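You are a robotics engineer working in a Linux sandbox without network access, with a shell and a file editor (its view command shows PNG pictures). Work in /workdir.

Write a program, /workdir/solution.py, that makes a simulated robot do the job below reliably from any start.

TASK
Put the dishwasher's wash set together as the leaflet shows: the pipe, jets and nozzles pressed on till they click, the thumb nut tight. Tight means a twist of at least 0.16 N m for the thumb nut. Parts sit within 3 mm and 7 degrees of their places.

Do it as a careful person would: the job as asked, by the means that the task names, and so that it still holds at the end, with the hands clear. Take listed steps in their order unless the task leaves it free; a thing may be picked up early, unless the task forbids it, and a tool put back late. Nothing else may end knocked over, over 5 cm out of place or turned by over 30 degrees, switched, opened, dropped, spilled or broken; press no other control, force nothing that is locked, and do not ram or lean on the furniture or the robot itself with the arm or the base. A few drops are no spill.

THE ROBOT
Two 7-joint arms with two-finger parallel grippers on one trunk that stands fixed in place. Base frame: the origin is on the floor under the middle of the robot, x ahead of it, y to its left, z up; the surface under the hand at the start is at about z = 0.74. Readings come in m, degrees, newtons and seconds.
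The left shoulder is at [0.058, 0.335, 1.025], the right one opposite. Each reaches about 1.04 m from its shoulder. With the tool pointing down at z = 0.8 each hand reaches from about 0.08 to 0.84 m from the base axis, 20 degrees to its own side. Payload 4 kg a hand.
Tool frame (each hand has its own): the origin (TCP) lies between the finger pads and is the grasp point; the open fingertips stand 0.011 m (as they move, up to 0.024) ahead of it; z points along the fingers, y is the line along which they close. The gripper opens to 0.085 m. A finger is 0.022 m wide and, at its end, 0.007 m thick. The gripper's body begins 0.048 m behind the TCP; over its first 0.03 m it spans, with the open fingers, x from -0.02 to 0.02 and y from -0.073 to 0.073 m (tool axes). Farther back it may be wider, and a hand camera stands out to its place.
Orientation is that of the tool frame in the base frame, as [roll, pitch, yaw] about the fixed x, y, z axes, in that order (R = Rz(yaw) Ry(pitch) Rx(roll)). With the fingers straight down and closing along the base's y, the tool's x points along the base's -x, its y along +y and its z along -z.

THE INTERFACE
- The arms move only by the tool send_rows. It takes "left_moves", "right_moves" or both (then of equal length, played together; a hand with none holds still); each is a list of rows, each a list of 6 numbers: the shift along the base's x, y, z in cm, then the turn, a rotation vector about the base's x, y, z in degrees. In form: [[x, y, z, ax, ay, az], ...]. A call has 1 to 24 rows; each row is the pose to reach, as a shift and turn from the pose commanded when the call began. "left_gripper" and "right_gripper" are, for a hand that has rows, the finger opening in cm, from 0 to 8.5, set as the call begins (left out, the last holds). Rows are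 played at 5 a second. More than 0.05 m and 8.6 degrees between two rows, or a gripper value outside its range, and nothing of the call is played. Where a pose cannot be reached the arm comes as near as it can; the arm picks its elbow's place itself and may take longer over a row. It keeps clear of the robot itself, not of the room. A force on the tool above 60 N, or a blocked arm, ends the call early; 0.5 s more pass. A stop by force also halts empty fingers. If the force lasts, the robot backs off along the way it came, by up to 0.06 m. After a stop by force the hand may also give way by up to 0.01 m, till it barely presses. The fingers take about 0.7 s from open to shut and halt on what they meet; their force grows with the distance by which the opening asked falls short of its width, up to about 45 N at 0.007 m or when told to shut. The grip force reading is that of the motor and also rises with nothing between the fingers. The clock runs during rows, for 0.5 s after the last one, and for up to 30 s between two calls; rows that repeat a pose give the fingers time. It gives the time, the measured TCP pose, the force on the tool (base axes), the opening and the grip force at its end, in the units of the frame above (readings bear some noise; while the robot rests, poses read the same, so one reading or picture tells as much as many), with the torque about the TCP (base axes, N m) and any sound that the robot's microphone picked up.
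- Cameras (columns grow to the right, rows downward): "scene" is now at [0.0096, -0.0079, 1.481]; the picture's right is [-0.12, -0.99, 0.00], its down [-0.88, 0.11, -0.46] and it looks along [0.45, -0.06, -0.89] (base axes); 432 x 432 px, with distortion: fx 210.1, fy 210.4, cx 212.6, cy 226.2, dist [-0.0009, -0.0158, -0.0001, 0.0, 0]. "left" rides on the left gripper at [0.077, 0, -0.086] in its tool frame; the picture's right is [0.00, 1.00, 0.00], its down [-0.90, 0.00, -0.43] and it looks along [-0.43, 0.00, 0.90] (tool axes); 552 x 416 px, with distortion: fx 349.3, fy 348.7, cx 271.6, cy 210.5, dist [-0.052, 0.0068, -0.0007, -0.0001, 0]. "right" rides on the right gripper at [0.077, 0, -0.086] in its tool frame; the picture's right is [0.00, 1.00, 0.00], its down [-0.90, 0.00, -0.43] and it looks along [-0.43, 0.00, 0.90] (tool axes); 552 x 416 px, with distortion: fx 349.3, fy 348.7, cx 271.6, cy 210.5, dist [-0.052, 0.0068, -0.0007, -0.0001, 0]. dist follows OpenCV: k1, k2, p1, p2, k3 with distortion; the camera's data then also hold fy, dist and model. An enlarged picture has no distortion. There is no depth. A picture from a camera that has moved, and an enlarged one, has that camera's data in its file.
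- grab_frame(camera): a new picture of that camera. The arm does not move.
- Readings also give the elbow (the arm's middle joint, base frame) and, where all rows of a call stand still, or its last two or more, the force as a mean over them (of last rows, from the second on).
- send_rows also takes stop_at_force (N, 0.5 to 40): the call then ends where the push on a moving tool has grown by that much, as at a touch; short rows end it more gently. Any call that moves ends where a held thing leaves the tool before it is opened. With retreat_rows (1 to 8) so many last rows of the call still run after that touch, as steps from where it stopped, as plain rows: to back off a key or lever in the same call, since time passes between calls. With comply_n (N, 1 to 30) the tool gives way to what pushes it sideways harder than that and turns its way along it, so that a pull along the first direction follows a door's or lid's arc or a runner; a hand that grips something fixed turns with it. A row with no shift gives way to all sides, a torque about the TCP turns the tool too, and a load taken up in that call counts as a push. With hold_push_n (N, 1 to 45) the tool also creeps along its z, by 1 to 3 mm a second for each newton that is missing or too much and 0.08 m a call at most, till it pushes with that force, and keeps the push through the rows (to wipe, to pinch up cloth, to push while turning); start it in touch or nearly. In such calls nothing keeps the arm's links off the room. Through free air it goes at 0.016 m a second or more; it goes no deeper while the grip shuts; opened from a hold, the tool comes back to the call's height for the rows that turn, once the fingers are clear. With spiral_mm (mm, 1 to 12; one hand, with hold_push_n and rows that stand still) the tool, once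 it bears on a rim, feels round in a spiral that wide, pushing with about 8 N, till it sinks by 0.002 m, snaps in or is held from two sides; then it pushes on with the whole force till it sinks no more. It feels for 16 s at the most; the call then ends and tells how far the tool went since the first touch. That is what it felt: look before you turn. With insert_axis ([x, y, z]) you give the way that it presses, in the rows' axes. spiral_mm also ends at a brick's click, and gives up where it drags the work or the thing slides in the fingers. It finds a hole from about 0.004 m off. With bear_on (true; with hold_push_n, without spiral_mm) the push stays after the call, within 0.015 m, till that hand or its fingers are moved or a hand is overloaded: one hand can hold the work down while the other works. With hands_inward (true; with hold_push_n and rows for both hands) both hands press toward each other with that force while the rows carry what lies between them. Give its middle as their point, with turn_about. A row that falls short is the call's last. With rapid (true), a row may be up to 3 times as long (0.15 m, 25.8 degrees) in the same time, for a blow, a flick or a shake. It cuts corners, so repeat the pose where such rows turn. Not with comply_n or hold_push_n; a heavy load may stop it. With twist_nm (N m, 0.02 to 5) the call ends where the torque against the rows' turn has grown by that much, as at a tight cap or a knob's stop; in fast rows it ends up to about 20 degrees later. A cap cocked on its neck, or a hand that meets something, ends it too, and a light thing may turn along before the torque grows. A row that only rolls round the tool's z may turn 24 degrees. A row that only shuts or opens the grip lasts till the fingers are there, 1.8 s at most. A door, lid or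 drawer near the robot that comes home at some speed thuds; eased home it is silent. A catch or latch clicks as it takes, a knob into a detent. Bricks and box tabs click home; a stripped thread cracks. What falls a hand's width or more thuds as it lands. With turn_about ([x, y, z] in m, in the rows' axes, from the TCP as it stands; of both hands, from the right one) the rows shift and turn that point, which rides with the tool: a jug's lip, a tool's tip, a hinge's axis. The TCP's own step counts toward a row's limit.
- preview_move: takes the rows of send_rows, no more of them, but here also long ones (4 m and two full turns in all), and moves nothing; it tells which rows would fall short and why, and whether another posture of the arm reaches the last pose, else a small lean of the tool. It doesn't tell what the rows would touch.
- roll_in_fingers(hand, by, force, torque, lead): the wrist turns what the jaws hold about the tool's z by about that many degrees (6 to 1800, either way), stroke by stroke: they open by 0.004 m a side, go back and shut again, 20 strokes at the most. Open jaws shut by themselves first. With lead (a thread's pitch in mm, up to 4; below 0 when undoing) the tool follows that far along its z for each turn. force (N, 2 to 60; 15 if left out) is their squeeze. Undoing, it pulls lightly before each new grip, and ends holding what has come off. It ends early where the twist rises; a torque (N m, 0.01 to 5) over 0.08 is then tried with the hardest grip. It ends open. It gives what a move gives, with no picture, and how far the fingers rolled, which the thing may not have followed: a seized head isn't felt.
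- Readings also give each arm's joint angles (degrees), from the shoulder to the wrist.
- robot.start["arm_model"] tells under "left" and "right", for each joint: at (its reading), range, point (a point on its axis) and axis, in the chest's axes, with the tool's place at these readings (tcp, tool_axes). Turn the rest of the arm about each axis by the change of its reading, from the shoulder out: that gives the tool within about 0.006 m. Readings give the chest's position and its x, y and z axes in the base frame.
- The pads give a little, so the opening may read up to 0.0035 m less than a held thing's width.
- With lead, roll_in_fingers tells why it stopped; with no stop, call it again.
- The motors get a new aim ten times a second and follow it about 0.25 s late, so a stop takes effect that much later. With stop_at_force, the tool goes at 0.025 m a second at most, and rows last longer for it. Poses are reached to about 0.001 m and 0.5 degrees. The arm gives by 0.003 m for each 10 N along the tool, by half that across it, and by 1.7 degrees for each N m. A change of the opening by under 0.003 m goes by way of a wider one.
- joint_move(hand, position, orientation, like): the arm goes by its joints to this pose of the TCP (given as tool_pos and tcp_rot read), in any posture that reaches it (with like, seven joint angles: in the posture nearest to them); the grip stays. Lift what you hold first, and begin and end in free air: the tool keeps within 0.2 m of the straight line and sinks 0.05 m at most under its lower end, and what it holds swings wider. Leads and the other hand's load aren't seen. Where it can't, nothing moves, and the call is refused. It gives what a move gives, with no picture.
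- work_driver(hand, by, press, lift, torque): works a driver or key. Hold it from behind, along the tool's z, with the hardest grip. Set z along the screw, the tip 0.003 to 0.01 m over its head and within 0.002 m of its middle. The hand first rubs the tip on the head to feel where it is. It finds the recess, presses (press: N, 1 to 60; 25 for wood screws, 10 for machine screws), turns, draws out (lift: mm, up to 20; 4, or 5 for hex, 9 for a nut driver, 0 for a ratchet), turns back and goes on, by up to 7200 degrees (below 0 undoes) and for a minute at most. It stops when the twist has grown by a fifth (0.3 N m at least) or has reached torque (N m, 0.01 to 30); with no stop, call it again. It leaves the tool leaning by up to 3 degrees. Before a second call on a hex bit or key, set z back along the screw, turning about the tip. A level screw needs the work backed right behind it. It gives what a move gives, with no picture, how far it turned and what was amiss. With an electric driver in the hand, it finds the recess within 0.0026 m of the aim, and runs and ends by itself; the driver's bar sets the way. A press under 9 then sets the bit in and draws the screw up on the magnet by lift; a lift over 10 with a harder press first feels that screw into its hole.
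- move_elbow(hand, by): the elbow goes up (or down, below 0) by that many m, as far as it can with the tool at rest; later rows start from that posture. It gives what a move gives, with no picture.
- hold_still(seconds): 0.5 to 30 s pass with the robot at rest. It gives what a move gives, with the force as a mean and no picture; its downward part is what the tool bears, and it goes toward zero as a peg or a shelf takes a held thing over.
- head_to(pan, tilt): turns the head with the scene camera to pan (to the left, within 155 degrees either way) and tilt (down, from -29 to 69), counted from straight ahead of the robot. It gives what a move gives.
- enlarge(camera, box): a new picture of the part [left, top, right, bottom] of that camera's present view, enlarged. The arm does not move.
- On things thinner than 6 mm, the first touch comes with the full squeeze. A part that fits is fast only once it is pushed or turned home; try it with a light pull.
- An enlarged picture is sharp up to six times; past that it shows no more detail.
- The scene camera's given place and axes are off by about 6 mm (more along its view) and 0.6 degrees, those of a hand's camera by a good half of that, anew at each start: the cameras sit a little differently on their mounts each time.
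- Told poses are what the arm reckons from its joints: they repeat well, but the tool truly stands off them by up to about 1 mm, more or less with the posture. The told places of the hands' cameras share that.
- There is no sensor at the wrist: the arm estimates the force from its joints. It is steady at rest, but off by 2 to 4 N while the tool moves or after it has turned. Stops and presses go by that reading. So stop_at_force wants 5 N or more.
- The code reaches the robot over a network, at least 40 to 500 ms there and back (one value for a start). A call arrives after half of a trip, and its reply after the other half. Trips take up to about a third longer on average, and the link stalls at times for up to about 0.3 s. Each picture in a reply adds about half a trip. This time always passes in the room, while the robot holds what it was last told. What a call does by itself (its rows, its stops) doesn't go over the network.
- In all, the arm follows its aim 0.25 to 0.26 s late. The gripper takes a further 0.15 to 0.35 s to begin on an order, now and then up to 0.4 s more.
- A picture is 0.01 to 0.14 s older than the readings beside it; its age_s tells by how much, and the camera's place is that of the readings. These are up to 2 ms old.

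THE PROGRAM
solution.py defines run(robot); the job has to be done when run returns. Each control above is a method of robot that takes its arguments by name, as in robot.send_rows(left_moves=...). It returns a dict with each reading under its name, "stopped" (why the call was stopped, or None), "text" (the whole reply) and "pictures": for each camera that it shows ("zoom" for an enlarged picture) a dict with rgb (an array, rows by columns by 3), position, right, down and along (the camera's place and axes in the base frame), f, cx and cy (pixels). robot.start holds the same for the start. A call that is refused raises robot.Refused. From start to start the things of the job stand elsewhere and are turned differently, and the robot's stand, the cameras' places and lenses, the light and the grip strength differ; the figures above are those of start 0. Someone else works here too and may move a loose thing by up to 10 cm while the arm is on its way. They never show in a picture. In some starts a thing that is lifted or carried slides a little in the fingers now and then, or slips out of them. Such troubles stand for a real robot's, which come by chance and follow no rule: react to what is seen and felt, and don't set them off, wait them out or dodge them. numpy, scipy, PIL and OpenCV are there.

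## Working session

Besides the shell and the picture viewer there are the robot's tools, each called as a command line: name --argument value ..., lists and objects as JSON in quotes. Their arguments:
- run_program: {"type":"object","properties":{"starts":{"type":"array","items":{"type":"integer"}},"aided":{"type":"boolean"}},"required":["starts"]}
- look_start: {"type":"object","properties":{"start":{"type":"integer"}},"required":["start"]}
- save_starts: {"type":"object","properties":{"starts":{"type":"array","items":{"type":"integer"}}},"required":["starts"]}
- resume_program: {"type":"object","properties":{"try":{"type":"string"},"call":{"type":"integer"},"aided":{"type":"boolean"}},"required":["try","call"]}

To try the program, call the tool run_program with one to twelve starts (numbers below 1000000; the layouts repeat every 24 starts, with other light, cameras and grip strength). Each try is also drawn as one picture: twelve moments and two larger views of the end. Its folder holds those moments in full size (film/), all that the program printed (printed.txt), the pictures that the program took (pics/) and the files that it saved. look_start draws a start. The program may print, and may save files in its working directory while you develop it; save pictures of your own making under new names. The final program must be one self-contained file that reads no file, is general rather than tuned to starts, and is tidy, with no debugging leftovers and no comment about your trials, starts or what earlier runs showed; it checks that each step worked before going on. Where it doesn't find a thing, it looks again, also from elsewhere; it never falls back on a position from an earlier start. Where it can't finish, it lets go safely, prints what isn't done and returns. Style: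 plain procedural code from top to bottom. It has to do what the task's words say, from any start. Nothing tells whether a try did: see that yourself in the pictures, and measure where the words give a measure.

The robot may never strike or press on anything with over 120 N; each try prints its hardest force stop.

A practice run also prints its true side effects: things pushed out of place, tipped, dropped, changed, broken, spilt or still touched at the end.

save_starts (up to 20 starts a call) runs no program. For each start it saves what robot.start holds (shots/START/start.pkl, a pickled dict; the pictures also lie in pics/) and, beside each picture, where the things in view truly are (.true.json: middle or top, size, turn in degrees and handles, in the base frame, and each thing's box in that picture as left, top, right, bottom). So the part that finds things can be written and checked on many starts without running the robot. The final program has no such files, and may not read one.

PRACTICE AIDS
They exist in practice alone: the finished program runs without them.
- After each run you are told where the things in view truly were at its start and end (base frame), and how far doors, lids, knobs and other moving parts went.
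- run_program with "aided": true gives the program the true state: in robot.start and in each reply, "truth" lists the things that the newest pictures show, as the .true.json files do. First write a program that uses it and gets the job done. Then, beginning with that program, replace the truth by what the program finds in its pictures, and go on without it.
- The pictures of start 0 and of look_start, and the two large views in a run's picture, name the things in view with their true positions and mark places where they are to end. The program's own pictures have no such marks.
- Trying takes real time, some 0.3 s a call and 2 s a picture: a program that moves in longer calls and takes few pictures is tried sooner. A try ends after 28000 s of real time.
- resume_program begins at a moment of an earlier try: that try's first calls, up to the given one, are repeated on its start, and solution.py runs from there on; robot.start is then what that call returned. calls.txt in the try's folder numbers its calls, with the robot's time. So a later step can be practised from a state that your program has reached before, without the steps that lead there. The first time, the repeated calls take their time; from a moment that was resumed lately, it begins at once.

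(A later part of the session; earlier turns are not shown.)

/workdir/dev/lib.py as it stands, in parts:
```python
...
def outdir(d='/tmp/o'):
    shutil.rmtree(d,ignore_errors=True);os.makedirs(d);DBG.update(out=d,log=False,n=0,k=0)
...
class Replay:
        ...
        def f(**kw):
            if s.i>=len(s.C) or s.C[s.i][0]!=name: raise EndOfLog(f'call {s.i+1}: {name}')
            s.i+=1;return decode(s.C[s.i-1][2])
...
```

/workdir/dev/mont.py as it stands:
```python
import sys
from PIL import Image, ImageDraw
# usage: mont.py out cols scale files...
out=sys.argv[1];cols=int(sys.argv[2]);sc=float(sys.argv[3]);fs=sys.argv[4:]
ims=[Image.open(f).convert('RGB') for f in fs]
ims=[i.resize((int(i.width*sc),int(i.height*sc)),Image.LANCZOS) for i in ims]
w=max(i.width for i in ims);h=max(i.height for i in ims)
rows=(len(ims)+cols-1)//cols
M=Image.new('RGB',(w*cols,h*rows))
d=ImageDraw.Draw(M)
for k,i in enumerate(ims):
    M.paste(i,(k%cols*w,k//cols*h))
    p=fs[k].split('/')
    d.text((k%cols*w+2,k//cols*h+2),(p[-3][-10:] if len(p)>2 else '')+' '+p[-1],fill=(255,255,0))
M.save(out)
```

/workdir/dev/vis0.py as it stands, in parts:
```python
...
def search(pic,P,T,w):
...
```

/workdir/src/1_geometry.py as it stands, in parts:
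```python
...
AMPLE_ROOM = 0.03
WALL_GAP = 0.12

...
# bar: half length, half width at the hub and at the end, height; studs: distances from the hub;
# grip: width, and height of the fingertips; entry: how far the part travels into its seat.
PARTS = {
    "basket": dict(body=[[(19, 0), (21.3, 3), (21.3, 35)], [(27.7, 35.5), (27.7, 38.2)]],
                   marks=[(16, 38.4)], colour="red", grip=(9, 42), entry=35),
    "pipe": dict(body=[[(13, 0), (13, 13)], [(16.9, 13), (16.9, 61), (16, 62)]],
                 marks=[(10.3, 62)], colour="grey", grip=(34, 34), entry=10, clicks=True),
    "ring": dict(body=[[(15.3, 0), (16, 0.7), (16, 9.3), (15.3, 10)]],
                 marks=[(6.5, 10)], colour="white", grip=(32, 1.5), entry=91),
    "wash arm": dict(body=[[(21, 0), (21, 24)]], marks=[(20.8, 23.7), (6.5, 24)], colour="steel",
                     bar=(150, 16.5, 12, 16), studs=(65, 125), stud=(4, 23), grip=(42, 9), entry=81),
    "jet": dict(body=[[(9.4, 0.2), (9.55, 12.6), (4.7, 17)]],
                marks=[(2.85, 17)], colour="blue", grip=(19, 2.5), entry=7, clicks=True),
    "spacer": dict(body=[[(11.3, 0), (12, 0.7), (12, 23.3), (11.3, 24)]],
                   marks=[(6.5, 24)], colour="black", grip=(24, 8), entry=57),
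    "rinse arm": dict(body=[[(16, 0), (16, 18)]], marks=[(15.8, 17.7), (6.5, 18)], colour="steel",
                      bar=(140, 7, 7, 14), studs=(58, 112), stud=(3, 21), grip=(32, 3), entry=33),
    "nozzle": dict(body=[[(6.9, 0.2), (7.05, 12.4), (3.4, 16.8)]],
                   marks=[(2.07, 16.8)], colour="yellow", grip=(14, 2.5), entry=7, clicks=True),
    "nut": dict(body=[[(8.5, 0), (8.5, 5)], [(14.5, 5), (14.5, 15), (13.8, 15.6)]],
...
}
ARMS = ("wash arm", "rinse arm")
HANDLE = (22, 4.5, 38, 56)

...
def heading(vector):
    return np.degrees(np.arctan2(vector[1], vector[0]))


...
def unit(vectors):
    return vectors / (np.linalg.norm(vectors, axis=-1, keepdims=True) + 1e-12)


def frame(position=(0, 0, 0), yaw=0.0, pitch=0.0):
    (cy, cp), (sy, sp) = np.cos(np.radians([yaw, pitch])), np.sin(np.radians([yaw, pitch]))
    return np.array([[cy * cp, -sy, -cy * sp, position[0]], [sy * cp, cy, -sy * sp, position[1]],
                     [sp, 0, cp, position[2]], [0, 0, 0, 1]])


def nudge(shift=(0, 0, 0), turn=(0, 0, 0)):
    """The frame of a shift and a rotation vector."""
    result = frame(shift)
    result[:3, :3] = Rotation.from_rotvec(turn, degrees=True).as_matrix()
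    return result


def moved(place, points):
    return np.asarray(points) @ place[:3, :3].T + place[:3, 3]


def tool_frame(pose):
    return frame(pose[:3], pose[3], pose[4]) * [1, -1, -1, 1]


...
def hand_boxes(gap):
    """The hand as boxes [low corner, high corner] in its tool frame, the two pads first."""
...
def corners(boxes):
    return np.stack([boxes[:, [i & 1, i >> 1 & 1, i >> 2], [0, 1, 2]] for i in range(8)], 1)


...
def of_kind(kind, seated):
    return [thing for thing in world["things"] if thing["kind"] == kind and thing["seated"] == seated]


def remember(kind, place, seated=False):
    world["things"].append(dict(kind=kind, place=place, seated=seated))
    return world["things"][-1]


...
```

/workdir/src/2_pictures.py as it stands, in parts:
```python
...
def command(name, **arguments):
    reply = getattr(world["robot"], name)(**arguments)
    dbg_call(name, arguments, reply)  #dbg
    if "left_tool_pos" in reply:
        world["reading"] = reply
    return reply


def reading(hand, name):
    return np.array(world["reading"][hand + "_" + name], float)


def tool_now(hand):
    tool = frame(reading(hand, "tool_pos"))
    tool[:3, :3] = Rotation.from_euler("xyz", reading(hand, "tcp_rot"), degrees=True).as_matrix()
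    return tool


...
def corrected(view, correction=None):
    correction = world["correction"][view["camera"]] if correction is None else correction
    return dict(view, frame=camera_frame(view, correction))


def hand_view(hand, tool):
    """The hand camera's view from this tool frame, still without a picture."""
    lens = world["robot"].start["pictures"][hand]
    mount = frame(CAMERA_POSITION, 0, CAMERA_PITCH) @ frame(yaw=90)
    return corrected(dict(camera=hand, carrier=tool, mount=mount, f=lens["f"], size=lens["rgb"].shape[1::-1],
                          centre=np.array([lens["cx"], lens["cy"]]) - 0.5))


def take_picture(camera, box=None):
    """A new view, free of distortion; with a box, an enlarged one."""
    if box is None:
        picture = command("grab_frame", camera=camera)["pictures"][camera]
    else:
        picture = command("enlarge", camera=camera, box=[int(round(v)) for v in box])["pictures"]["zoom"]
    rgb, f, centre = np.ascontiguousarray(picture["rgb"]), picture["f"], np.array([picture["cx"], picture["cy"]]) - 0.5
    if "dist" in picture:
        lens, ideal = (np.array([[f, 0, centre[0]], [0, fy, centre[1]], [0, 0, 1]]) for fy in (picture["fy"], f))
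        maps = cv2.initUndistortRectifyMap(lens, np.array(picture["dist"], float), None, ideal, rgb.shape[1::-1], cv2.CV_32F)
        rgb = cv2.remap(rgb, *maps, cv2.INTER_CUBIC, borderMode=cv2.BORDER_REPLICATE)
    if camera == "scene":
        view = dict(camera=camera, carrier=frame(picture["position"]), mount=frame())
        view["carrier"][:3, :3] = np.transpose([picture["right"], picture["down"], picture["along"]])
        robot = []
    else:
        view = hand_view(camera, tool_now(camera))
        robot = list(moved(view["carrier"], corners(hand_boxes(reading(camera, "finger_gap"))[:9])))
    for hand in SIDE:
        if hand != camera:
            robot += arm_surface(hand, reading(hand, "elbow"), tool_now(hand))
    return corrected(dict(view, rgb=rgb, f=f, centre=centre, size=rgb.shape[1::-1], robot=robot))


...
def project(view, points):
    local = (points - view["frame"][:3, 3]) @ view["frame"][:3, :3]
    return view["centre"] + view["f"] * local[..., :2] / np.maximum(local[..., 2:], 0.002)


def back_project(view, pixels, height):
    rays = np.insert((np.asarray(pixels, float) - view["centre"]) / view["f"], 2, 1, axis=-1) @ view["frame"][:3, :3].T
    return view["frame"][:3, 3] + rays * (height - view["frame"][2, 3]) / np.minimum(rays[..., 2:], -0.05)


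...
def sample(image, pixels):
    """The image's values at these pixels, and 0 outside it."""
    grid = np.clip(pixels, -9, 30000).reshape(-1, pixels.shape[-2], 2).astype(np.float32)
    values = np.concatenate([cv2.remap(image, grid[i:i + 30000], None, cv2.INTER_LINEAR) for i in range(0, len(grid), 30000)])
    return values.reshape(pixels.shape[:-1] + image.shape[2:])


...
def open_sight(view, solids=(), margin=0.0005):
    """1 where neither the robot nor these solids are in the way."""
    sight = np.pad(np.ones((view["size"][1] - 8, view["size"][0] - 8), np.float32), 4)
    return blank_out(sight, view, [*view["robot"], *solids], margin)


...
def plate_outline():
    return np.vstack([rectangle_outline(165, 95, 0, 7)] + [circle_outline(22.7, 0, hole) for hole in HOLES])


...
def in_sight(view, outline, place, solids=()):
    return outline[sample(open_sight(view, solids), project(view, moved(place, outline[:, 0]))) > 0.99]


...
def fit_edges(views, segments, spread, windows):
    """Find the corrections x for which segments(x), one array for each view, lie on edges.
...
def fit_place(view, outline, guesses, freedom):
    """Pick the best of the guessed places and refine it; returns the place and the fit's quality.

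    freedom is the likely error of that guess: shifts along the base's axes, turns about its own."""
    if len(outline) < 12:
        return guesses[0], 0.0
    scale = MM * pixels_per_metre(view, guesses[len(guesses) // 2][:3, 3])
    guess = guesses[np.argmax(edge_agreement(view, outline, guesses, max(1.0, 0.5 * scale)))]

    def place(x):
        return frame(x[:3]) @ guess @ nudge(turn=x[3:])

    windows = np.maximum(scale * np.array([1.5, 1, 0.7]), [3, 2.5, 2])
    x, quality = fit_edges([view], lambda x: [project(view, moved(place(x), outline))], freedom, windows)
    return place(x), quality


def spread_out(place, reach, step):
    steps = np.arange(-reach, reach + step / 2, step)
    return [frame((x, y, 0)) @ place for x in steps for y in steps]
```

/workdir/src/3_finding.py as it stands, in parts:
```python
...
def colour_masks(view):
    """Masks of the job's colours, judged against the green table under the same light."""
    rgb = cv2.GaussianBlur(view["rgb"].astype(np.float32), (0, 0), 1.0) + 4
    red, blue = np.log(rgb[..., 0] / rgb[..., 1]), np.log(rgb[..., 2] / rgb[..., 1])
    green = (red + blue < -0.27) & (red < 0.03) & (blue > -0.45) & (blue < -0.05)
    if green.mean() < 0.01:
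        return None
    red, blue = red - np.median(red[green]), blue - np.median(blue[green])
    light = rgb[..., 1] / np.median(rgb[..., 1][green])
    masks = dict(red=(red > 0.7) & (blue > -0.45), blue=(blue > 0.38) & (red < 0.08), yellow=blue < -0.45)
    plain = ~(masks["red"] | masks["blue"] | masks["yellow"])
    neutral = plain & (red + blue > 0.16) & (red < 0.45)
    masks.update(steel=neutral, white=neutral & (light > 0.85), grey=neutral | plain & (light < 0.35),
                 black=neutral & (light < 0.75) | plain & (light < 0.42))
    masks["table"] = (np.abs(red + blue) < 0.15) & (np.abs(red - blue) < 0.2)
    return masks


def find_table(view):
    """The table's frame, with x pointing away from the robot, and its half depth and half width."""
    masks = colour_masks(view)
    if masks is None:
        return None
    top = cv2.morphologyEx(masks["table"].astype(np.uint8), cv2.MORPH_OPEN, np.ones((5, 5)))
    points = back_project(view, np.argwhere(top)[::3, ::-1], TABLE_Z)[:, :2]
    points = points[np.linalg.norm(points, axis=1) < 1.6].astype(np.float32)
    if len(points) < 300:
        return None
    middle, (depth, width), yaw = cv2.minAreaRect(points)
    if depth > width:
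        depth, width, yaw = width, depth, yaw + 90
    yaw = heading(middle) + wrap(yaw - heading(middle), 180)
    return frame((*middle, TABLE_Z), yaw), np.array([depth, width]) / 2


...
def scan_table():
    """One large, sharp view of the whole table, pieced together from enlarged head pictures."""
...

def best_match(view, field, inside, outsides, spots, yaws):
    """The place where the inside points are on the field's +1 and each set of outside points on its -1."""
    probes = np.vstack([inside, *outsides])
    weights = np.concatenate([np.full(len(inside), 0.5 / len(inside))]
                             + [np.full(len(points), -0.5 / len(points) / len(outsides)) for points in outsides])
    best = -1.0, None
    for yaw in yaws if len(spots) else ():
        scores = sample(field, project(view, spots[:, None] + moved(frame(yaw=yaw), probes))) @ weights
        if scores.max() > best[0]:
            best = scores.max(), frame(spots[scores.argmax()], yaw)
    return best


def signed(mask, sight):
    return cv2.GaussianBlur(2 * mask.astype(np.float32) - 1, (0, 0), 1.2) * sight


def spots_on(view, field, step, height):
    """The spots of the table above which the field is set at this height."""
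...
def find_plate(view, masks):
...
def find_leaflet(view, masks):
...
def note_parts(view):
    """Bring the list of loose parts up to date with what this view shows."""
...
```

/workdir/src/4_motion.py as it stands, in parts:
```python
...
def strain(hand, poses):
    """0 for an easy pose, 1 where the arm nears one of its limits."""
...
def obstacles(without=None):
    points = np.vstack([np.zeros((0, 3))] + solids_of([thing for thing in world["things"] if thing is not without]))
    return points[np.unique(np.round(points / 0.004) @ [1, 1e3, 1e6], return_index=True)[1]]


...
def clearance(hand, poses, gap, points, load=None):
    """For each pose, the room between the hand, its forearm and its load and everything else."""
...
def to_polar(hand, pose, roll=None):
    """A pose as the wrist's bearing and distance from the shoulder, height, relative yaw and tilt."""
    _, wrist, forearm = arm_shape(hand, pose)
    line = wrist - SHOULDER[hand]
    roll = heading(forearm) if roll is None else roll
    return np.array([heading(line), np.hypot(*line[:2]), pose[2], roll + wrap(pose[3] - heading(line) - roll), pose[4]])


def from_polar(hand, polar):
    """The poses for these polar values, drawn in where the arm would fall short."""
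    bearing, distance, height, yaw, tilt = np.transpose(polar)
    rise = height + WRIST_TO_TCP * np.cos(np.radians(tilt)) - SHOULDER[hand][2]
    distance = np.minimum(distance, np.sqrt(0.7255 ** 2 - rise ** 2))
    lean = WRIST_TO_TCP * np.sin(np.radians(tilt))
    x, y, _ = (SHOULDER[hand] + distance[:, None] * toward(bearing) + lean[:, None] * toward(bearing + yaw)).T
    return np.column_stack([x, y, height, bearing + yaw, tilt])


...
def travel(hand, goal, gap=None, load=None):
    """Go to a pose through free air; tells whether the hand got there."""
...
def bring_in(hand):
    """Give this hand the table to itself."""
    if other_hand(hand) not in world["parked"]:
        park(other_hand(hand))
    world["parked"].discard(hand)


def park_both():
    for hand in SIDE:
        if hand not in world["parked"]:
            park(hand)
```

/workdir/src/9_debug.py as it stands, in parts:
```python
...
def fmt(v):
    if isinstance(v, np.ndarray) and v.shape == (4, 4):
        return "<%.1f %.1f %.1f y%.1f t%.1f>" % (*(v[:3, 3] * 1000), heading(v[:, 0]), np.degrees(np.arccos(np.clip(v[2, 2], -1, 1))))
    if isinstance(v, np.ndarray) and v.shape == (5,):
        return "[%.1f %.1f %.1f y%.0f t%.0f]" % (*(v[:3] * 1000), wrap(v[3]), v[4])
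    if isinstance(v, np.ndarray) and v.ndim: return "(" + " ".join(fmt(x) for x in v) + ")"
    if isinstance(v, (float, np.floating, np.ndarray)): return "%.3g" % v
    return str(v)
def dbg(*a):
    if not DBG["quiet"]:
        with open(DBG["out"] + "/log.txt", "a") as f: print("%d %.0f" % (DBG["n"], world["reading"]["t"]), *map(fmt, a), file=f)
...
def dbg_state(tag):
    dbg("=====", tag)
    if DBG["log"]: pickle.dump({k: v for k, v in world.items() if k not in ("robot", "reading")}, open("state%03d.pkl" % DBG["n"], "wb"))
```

View /tmp/a.png

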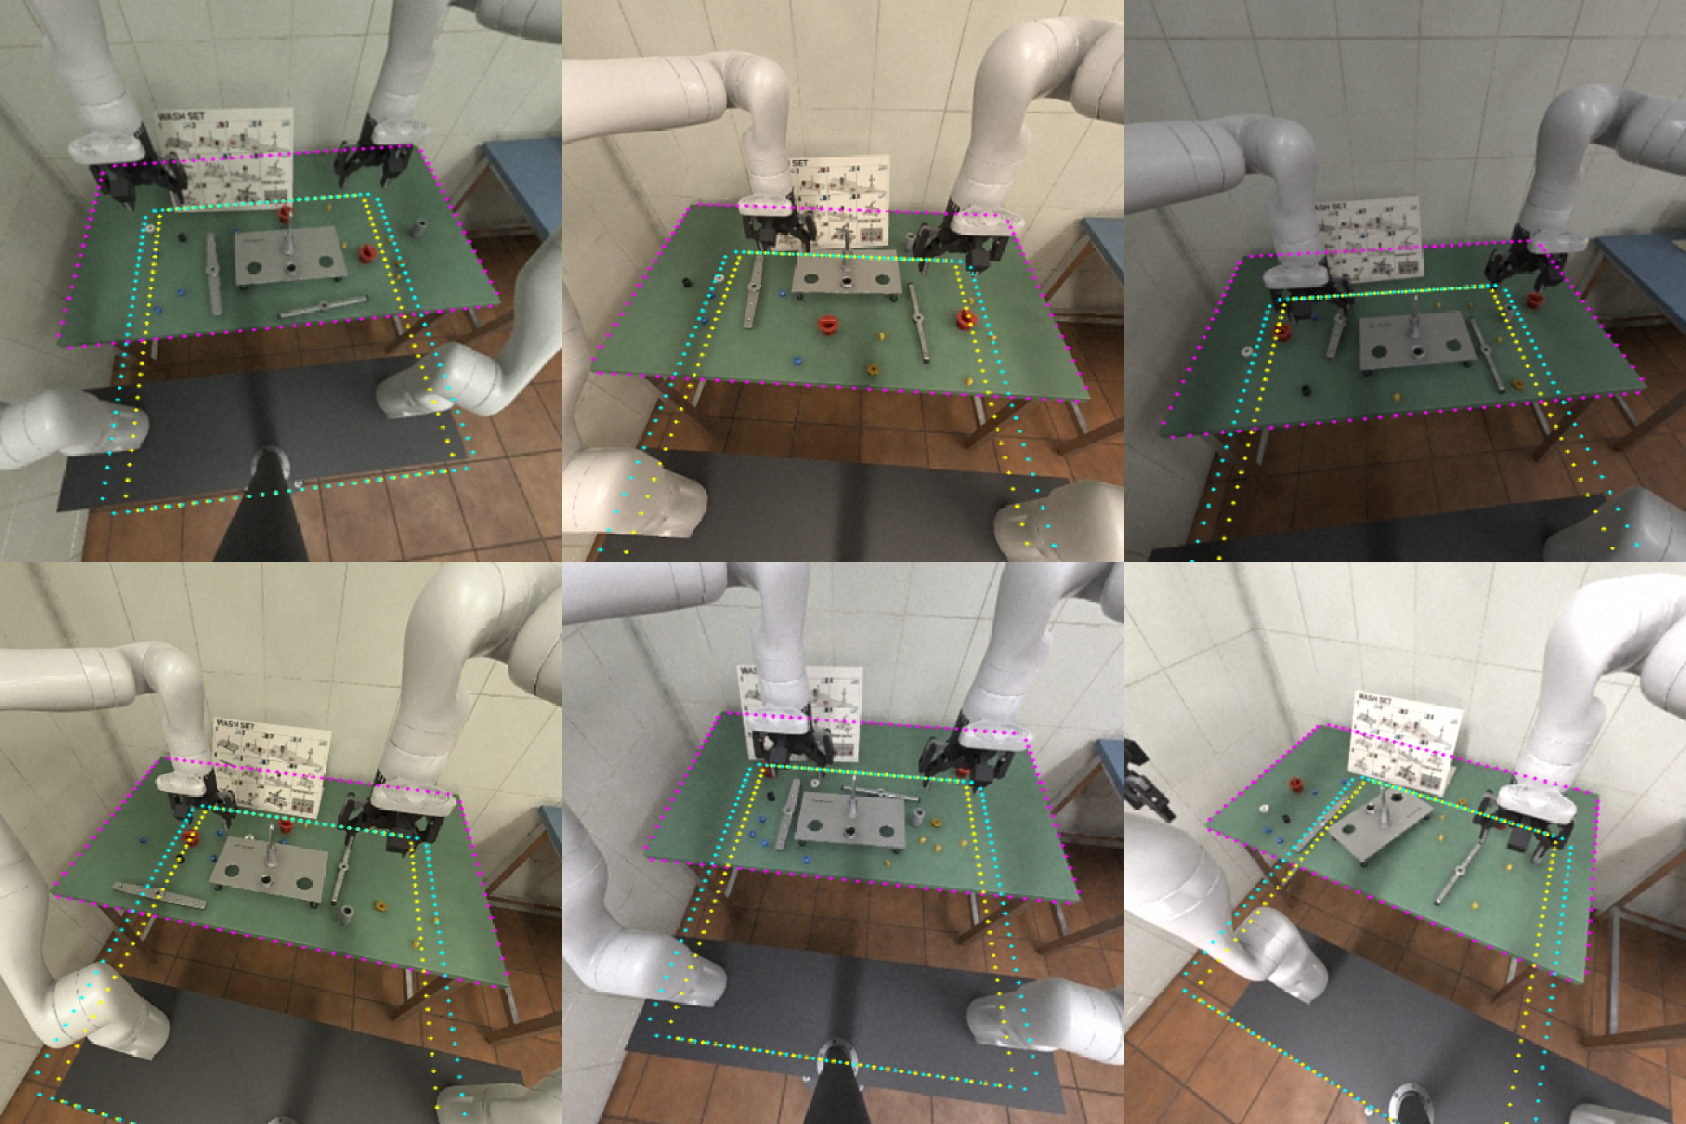

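```bash
cd /workdir && cat > dev/ed.py <<'E'
import glob
def rep(old,new,count=1):
    hits=[p for p in sorted(glob.glob('/workdir/src/*.py')) if old in open(p).read()]
    n=sum(open(p).read().count(old) for p in hits)
    assert n>=1 and (count is None or n==count),(n,old[:80])
    for p in hits:
        s=open(p).read().replace(old,new);open(p,'w').write(s)
def setfn(name,code):
    import re
    for p in sorted(glob.glob('/workdir/src/*.py')):
        s=open(p).read();m=re.search(r'^def %s\(.*?(?=^\S|\Z)'%name,s,re.S|re.M)
        if m:
            open(p,'w').write(s[:m.start()]+(code.strip('\n')+'\n\n\n' if code.strip() else '')+s[m.end():]);return
    assert 0,name
E
cat > dev/show.py <<'E'
import glob,re,sys
s=''.join(open(p).read() for p in sorted(glob.glob('/workdir/src/*.py')))
for name in sys.argv[1:]: print(re.search(r'^def %s\(.*?(?=^\S|\Z)'%name,s,re.S|re.M).group(0).rstrip()+'\n')
E
cat > dev/build.py <<'E'
# build.py final | dev [extra.py ...] [state=runs/x/stateNNN.pkl]
import glob,sys,base64
mode=sys.argv[1]
s=''.join(open(p).read() for p in sorted(glob.glob('/workdir/src/[1-8]_*.py')))
if mode=='final':
    s='\n'.join(l for l in s.split('\n') if not l.rstrip().endswith('#dbg')).rstrip()+'\n';assert 'dbg' not in s.lower()
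else:
    s+='\n'+open('/workdir/src/9_debug.py').read()
    for a in sys.argv[2:]:
        if a.startswith('state='): s+='\nSTATE=%r\n'%base64.b64encode(open(a[6:],'rb').read())
        else: s+='\n'+open(a).read()
compile(s,'solution.py','exec');open('/workdir/solution.py','w').write(s);print(len(s.split('\n')),'lines')
E
python - <<'E'
import sys;sys.path.insert(0,'/workdir/dev')
from ed import *
rep('''    points = back_project(view, np.argwhere(top)[::3, ::-1], TABLE_Z)[:, :2]
''','''    _, labels, stats, _ = cv2.connectedComponentsWithStats(top)
    areas = np.append(0, stats[1:, cv2.CC_STAT_AREA])
    points = back_project(view, np.argwhere(areas[labels] > 0.1 * areas.max())[::3, ::-1], TABLE_Z)[:, :2]
''')
rep('WALL_GAP = 0.12','WALL_GAP = 0.2')
rep('''freedom is the likely error of that guess: shifts along the base's axes, turns about its own."""''','''freedom is the likely error of that guess: shifts along its axes, then turns about them."""''')
rep('''
    def place(x):
        return frame(x[:3]) @ guess @ nudge(turn=x[3:])

    windows''','''    windows''')
rep('''lambda x: [project(view, moved(place(x), outline))], freedom, windows)
    return place(x), quality''','''lambda x: [project(view, moved(guess @ nudge(x[:3], x[3:]), outline))], freedom, windows)
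    return guess @ nudge(x[:3], x[3:]), quality''')
rep('def from_polar(hand, polar):','def from_polar(hand, polar, reach=0.7255):')
rep('np.sqrt(0.7255 ** 2 - rise ** 2)','np.sqrt(reach ** 2 - rise ** 2)')
rep('''size=lens["rgb"].shape[1::-1],
                          centre=np.array([lens["cx"], lens["cy"]]) - 0.5))''','''size=lens["rgb"].shape[1::-1],
                          centre=np.array([lens["cx"], lens["cy"]]) - 0.5, robot=list(moved(tool, corners(hand_boxes(gap)[:9])))))''')
rep('def hand_view(hand, tool):','def hand_view(hand, tool, gap=WIDE_OPEN):')
rep('''mount=frame())
''','''mount=frame(), robot=[])
''')
rep('''        robot = []
    else:
        view = hand_view(camera, tool_now(camera))
        robot = list(moved(view["carrier"], corners(hand_boxes(reading(camera, "finger_gap"))[:9])))
''','''    else:
        view = hand_view(camera, tool_now(camera), reading(camera, "finger_gap"))
''')
rep('''            robot += arm_surface''','''            view["robot"] += arm_surface''')
rep(''', robot=robot))''','''))''')
rep('''entry: how far the part travels into its seat.''','''entry: how far the part travels into its seat;
# seat: how high its underside then is above the plate.''')
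for k,v in [('entry=35',-35),('entry=10',1.5),('entry=91',69),('entry=81',79),('(19, 2.5), entry=7',95),('entry=57',103),('entry=33',127),('(14, 2.5), entry=7',141),('entry=6',154)]:
    rep(k,k+', seat=%s'%v)
rep('''ARMS = ("wash arm", "rinse arm")
''','''ARMS = {"wash arm": 0, "rinse arm": 90}
CARRIER = {"jet": "wash arm", "nozzle": "rinse arm"}
STEPS = [(kind, index) for kind in PARTS for index in range({"basket": 2, "jet": 4, "nozzle": 4}.get(kind, 1))]
''')
E
cat > src/5_survey.py <<'E'
# ---------------------------------------------------------------- surveying and measuring

def viewpoint(hand, points, distance, yaws, tilts=(-10, 5, 20, 35, 48), solids=()):
    """The pose from which the hand camera sees most of these points, and the share that it sees."""
    target, polar = points.mean(0), []
    for yaw in heading(target - SHOULDER[hand]) + np.array(yaws):
        for tilt in tilts:
            for way in (distance, distance + 0.06):
                camera = hand_view(hand, tool_frame([0, 0, 0, yaw, tilt]))["frame"]
                polar.append(to_polar(hand, np.array([*(target - moved(camera, (0, -0.15 * way, way))), yaw, tilt])))
    poses = from_polar(hand, polar, 0.7)
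    poses = poses[strain(hand, poses) < 0.9]
    best, things = (-1.0, None), obstacles()
    for pose in poses:
        view = hand_view(hand, tool_frame(pose))
        ray = view["frame"][:3, 3] - target
        score = sample(open_sight(view, solids), project(view, points)).mean()
        score -= 0.05 * strain(hand, pose) + 0.3 * (1 - unit(ray)[2]) + abs(np.linalg.norm(ray) - distance)
        if score > best[0] and clearance(hand, [pose], WIDE_OPEN, things)[0] > 0.025:
            best = score, pose
    return best


def calibrate(hand):
    """Look at the plate from several sides to learn where it is and how the hand camera sits."""
    bring_in(hand)
    turn = np.sign(-SIDE[hand] * reading(hand, "joint angles")[6]) or 1
    views = []
    for yaw, tilts in [(115, (-10, 5)), (40, (30, 42)), (-40, (15, 30, 42)), (-115, (-10, 5))]:
        points = moved(world["plate"], plate_outline()[:, 0])
        score, pose = viewpoint(hand, points, 0.33, turn * yaw + np.array([-20, 0, 20]), tilts)
        dbg("view", hand, score, pose)  #dbg
        if score > 0 and travel(hand, pose, WIDE_OPEN):
            views.append(take_picture(hand))
    if not views:
        return views
    fits = [fit_place(view, in_sight(view, plate_outline(), world["plate"]), spread_out(world["plate"], 0.03, 0.002),
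                      [0.003, 0.003, 0.004, 0, 0, 1]) for view in views]
    plate = max(fits, key=lambda fit: fit[1])[0]
    plate[:3, 3] = [*np.median([place[:2, 3] for place, _ in fits], axis=0), TABLE_Z + PLATE_HEIGHT]
    outlines = [in_sight(view, plate_outline(), plate) for view in views]

    def segments(x):
        return [project(corrected(view, x[4:]), moved(plate @ frame(x[:3], x[3]), outline)) for view, outline in zip(views, outlines)]

    spread = [0.005, 0.005, 0.002, 1] + [0.004, 0.004, 0.006] + [0.5] * 3 + [0.1] * 3
    x, quality = fit_edges(views, segments, spread, [12, 8, 5, 3, 2, 1.5, 1.5])
    dbg("calibrated", hand, len(views), "q", quality, plate @ frame(x[:3], x[3]), x[4:7] * 1000, x[7:], [round(f[1], 2) for f in fits])  #dbg
    if quality > 0.6:
        world["correction"][hand], world["plate_for"][hand] = x[4:], plate @ frame(x[:3], x[3])
    return [corrected(view) for view in views]


def correct_head_camera(view, seen):
    """Correct the head camera, which saw the plate at this place, by where the plate truly is."""
    start = world["correction"]["scene"] + np.pad((world["plate"] - seen)[:3, 3] @ view["frame"][:3, :3], (0, 6))
    outline = moved(world["plate"], in_sight(view, plate_outline(), seen))
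    x, quality = fit_edges([view], lambda x: [project(corrected(view, start + x), outline)],
                           [0.012] * 3 + [0.7] * 3 + [0] * 3, [6, 4, 2, 1.5, 1.5])
    dbg("head", quality, (start + x)[:3] * 1000, x[3:6])  #dbg
    world["correction"]["scene"] = start + x if quality > 0.6 else start
    return corrected(view)


def face_table():
    """Turn the head to the middle of the table, searching for it if need be."""
    for pan in (None, 0, 60, -60):
        if pan is not None:
            command("head_to", pan=pan, tilt=50)
        world["table"] = find_table(take_picture("scene"))
        if world["table"]:
            command("head_to", pan=float(heading(world["table"][0][:, 3])), tilt=54)
            return True
    return False


def note_fixtures(view, masks):
    world["things"] = []
    remember("plate", world["plate"], True)
    leaflet = find_leaflet(view, masks)
    if leaflet is not None:
        remember("leaflet", leaflet, True)


def survey():
    """Find the table, the plate, the leaflet and the parts, and calibrate all three cameras."""
    for _ in range(3):
        if not face_table():
            continue
        world["parked"].clear()
        park_both()
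        view = scan_table()
        masks = colour_masks(view)
        seen = find_plate(view, masks)
        if seen is None:
            continue
        world["plate"] = seen
        note_fixtures(view, masks)
        far, near = sorted(SIDE, key=lambda hand: -np.linalg.norm(SHOULDER[hand] - seen[:3, 3]))
        views = calibrate(far) + calibrate(near)
        if near in world["plate_for"]:
            world["plate"] = world["plate_for"][near]
            view = correct_head_camera(view, seen)
            note_fixtures(view, masks)
            for view in [view, *views]:
                note_parts(view)
            return True
    return False


E
cat > src/8_job.py <<'E'
def begin(robot):
    world.update(robot=robot, reading=robot.start, things=[], parked=set(), plate_for={}, swing=dict(ARMS),
                 correction={camera: np.zeros(9) for camera in ("scene", *SIDE)},
                 needed={kind: sum(kind == step[0] for step in STEPS) for kind in PARTS})
    world["aim"] = {hand: tool_now(hand) for hand in SIDE}
E
cat > dev/x_survey.py <<'E'
def run(robot):
    begin(robot);t=time.process_time()
    ok=survey();dbg_state('surveyed')
    print(ok,world['reading']['t'],'cpu',round(time.process_time()-t),{k:len(of_kind(k,False))-n for k,n in world['needed'].items() if len(of_kind(k,False))!=n})
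E
cat > /tmp/t.py <<'E'
exec(open('/workdir/dev/lib.py').read());outdir()
for s in (6,8,11):
    st=pickle.load(open(f'/workdir/shots/{s}/start.pkl','rb'));L=pickle.load(open(f'/workdir/runs/008_start{s}/log.pkl','rb'))
    for h in SIDE: st[h+'_tool_pos']=[0,SIDE[h]*.8,1.1];st[h+'_elbow']=[0,SIDE[h]*.5,1.4]
    C=[('grab_frame',{},dict(pictures={'scene':L[0]['pic']}))]+[('enlarge',{},dict(pictures={'zoom':l['pic']})) for l in L[1:7]*3]
    begin(Replay(st,C));t=time.time()
    v=scan_table();m=colour_masks(v);print(world['robot'].i,time.time()-t)
    world['plate']=find_plate(v,m);print(fmt(world['plate']),time.time()-t)
    note_fixtures(v,m);print(time.time()-t);note_parts(v);print(time.time()-t)
    for h in SIDE:
      for yaw, tilts in [(115, (-10, 5)), (40, (30, 42)), (-40, (15, 30, 42)), (-115, (-10, 5))]:
        print(h,*map(fmt,viewpoint(h, moved(world["plate"], plate_outline()[:, 0]), 0.33, yaw + np.array([-20, 0, 20]), tilts)),end='; ')
    print(time.time()-t)
E
python /tmp/t.py; cat /tmp/o/log.txt; python dev/mont.py /tmp/a.png 1 1 /tmp/o/*things.jpg
```

```text
9 0.06414651870727539
<580.7 -111.4 789.0 y-90.1 t0.0> 3.507235288619995
4.287206649780273
9.901794672012329
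left 0.865 [518.2 -65.6 1023.1 y94 t5]; left 0.979 [468.7 -109.2 1001.1 y-1 t30]; left 0.937 [595.0 26.8 975.9 y-101 t42]; left 0.956 [507.2 -115.3 1015.1 y-176 t-10]; right 0.963 [567.7 -111.3 1023.1 y159 t5]; right 0.928 [555.3 -223.3 1060.2 y84 t30]; right 0.996 [527.1 -114.0 1019.5 y4 t15]; right 0.815 [563.1 -123.0 1082.4 y-111 t5]; 10.045255661010742
7 0.04639744758605957
<550.3 150.8 789.0 y-90.0 t0.0> 3.577824831008911
4.477236270904541
8.440894365310669
left 0.816 [532.1 162.3 1082.4 y114 t5]; left 0.953 [443.6 118.7 1001.1 y19 t30]; left 0.928 [519.6 262.1 1060.2 y-81 t30]; left 0.951 [537.2 150.8 1023.1 y-156 t5]; right 0.952 [476.6 150.4 1015.1 y-180 t-10]; right 0.931 [574.6 15.0 975.9 y105 t42]; right 0.994 [496.7 147.0 1019.5 y5 t15]; right 0.853 [487.8 98.0 1023.1 y-90 t5]; 8.572025060653687
7 0.054155826568603516
<596.6 375.7 789.0 y159.3 t0.0> 3.819654941558838
4.834444284439087
10.46628212928772
left 0.939 [601.2 388.0 1023.1 y101 t5]; left 0.948 [532.0 317.3 1001.1 y46 t30]; left 0.915 [485.0 467.6 975.9 y-34 t42]; left 0.99 [601.2 388.0 1023.1 y-109 t5]; right 0.664 [412.9 199.1 1069.2 y-172 t-10]; right 0.931 [561.6 282.2 1001.1 y73 t30]; right 0.909 [483.2 311.1 975.9 y33 t42]; right 0.686 [472.2 154.5 1069.2 y-82 t-10]; 10.605961799621582
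9 0 plate score 0.951
9 0 leaflet score 0.999
9 0 seen scene wash arm 0.99 (710 118); rinse arm 1.00 (537 -324); nozzle 0.93 (417 -41); jet 0.91 (733 206); nut 0.90 (417 -381); jet 0.89 (791 342); jet 0.88 (818 213); jet 0.88 (823 285); pipe 0.88 (659 -434); ring 0.86 (613 400); nozzle 0.86 (576 -381); nozzle 0.86 (746 -219); nozzle 0.84 (733 -333); spacer 0.80 (461 204); basket 0.78 (663 298); basket 0.75 (715 -554); nozzle 0.48 (414 -387); pipe 0.45 (610 397)
16 0 plate score 0.941
16 0 leaflet score 0.983
16 0 seen scene wash arm 0.99 (403 456); rinse arm 1.00 (620 -67); pipe 0.90 (442 -85); nozzle 0.87 (410 -274); jet 0.87 (596 611); nut 0.87 (504 -184); nozzle 0.87 (494 -332); jet 0.87 (686 366); nozzle 0.84 (786 78); nozzle 0.83 (832 -152); spacer 0.83 (546 449); basket 0.77 (628 445); jet 0.73 (575 349); basket 0.70 (758 143); nozzle 0.50 (509 -179); jet 0.45 (690 138)
23 0 plate score 0.921
23 0 leaflet score 0.878
23 0 seen scene wash arm 0.95 (522 573); rinse arm 0.99 (530 69); ring 0.91 (492 814); pipe 0.89 (680 -136); nozzle 0.89 (436 -7); jet 0.86 (394 663); nozzle 0.86 (615 -67); nozzle 0.86 (637 170); jet 0.85 (413 730); nozzle 0.84 (728 200); jet 0.82 (751 630); jet 0.82 (645 695); nut 0.81 (832 159); spacer 0.74 (481 701); basket 0.73 (783 1); basket 0.69 (635 770); nozzle 0.58 (837 152); ring 0.55 (688 -139)
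```

View /tmp/a.png

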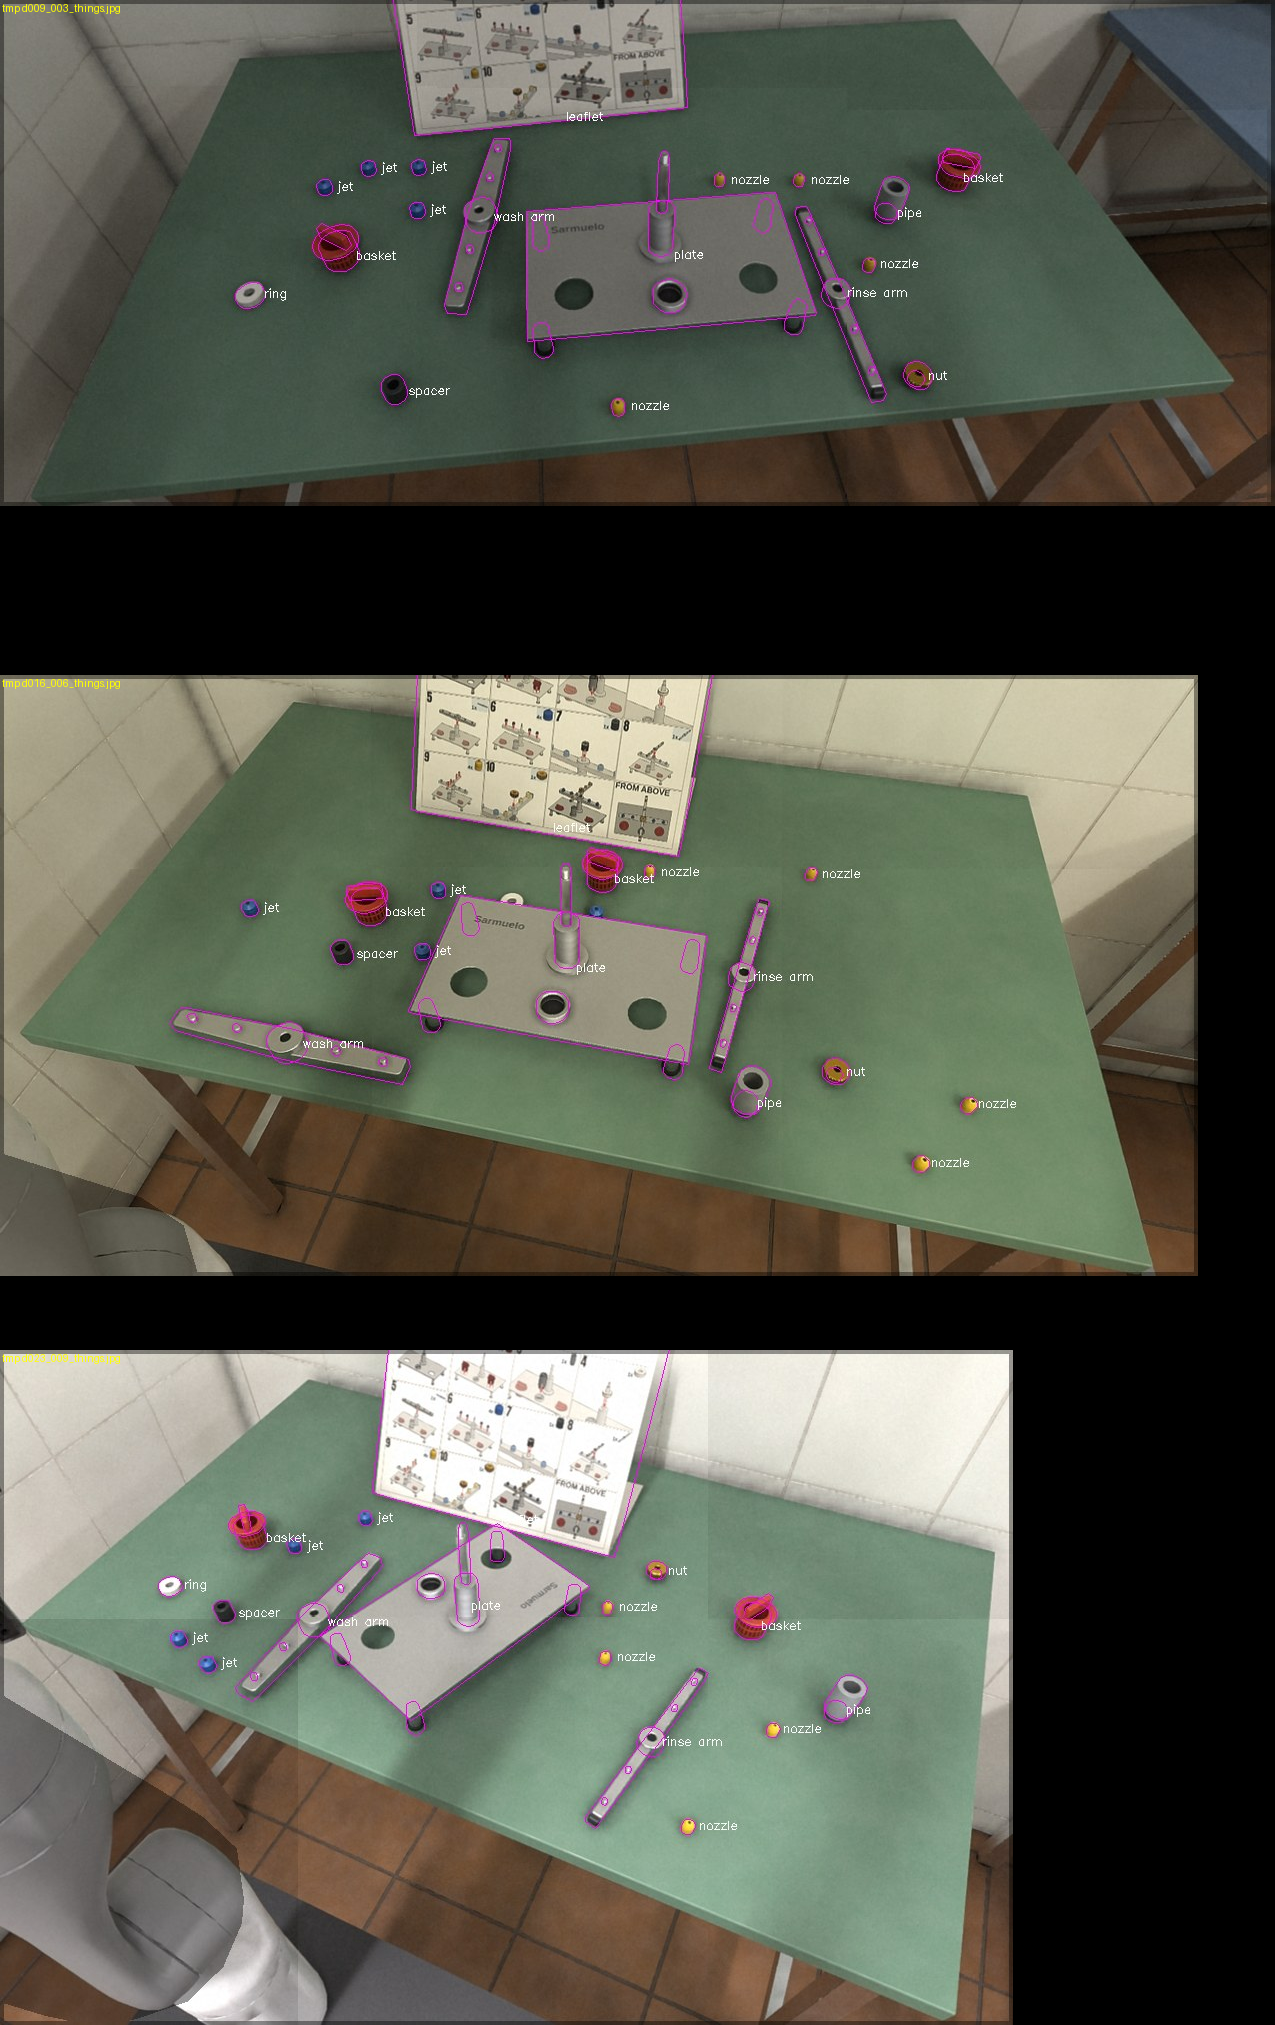

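```bash
cd /workdir && python - <<'E'
import sys;sys.path.insert(0,'/workdir/dev')
from ed import *
setfn('best_match','''
def best_match(view, field, inside, outsides, spots, yaws):
    """The place where the inside points are on the field's +1 and each set of outside points on its -1."""
    if not len(spots):
        return -1.0, None
    probes = np.vstack([inside, *outsides])
    weights = np.concatenate([np.full(len(inside), 0.5 / len(inside))]
                             + [np.full(len(points), -0.5 / len(points) / len(outsides)) for points in outsides])

    def scores(spots, stride):
        return np.array([sample(field, project(view, spots[:, None] + moved(frame(yaw=yaw), probes[::stride]))) @ weights[::stride]
                         for yaw in yaws])

    spots = spots[np.argsort(scores(spots, 5).max(0))[-100:]]
    table = scores(spots, 1)
    yaw, spot = np.unravel_index(table.argmax(), table.shape)
    return table.max(), frame(spots[spot], yaws[yaw])
''')
rep('''    plain = ~(masks["red"]''','''    masks["red"] = cv2.morphologyEx(masks["red"].astype(np.uint8), cv2.MORPH_CLOSE, np.ones((7, 7))) > 0
    plain = ~(masks["red"]''')
E
python /tmp/t.py | cut -c1-60; grep -o "basket[^;]*" /tmp/o/log.txt; grep score /tmp/o/log.txt; python dev/build.py dev dev/x_survey.py
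```

```text
9 0.07149696350097656
<580.7 -111.4 789.0 y-90.1 t0.0> 0.7788209915161133
1.034062147140503
2.3464038372039795
left 0.865 [518.2 -65.6 1023.1 y94 t5]; left 0.979 [468.7 -1
7 0.04490184783935547
<550.3 150.8 789.0 y-90.0 t0.0> 0.8041491508483887
1.050412654876709
2.2834267616271973
left 0.816 [532.1 162.3 1082.4 y114 t5]; left 0.953 [443.6 1
7 0.04396843910217285
<596.6 375.7 789.0 y159.3 t0.0> 0.8480362892150879
1.1278598308563232
2.5381462574005127
left 0.939 [601.2 388.0 1023.1 y101 t5]; left 0.948 [532.0 3
basket 0.75 (715 -555)
basket 0.72 (663 295)
basket 0.77 (628 445)
basket 0.70 (758 143)
basket 0.73 (783 1)
basket 0.68 (634 771)
9 0 plate score 0.951
9 0 leaflet score 0.999
16 0 plate score 0.941
16 0 leaflet score 0.983
23 0 plate score 0.921
23 0 leaflet score 0.878
1055 lines
```

run_program --starts '[8]'

```text
start 8: the program ran to its end; ended at 57 s after 28 calls; force stops 0; side effects: none; picture: runs/009_start8/film.png
truly, at the start (base frame, m): sump plate middle [0.54, 0.16, 0.844], turned -90.0 degrees; filter basket middle [0.618, 0.455, 0.768], turned 105.0 degrees; filter basket middle [0.748, 0.152, 0.768], turned 75.0 degrees; bearing ring middle [0.675, 0.267, 0.745], turned -67.0 degrees; wash arm middle [0.393, 0.468, 0.752], turned 89.0 degrees; spacer middle [0.536, 0.462, 0.752], turned 141.0 degrees; rinse arm middle [0.612, -0.061, 0.75], turned -8.0 degrees; overflow pipe middle [0.43, -0.077, 0.771], turned 152.0 degrees; wash jet middle [0.587, 0.625, 0.748], turned 128.0 degrees; wash jet middle [0.68, 0.147, 0.748], turned 104.0 degrees; wash jet middle [0.564, 0.359, 0.748], turned -109.0 degrees; wash jet middle [0.677, 0.377, 0.748], turned -1.0 degrees; rinse nozzle middle [0.779, 0.086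, 0.748], turned 94.0 degrees; rinse nozzle middle [0.483, -0.328, 0.748], turned -161.0 degrees; rinse nozzle middle [0.399, -0.269, 0.748], turned -67.0 degrees; rinse nozzle middle [0.822, -0.146, 0.748], turned -25.0 degrees
truly, at the end (base frame, m): sump plate middle [0.54, 0.16, 0.844], turned -90.0 degrees; filter basket middle [0.618, 0.455, 0.768], turned 105.0 degrees; filter basket middle [0.748, 0.152, 0.768], turned 75.0 degrees; bearing ring middle [0.675, 0.267, 0.745], turned -67.0 degrees; wash arm middle [0.393, 0.468, 0.752], turned 89.0 degrees; spacer middle [0.536, 0.462, 0.752], turned 141.0 degrees; rinse arm middle [0.612, -0.061, 0.75], turned -8.0 degrees; overflow pipe middle [0.43, -0.077, 0.771], turned 152.0 degrees; wash jet middle [0.68, 0.147, 0.748], turned 104.0 degrees; wash jet middle [0.564, 0.359, 0.748], turned -109.0 degrees; wash jet middle [0.677, 0.377, 0.748], turned -1.0 degrees; rinse nozzle middle [0.779, 0.086, 0.748], turned 94.0 degrees; rinse nozzle middle [0.483, -0.328, 0.748], turned -161.0 degrees; rinse nozzle middle [0.399, -0.269, 0.748], turned -67.0 degrees; rinse nozzle middle [0.822, -0.146, 0.748], turned -25.0 degrees; thumb nut middle [0.493, -0.179, 0.748], turned 75.0 degrees
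True 55.8 cpu 9 {}
```

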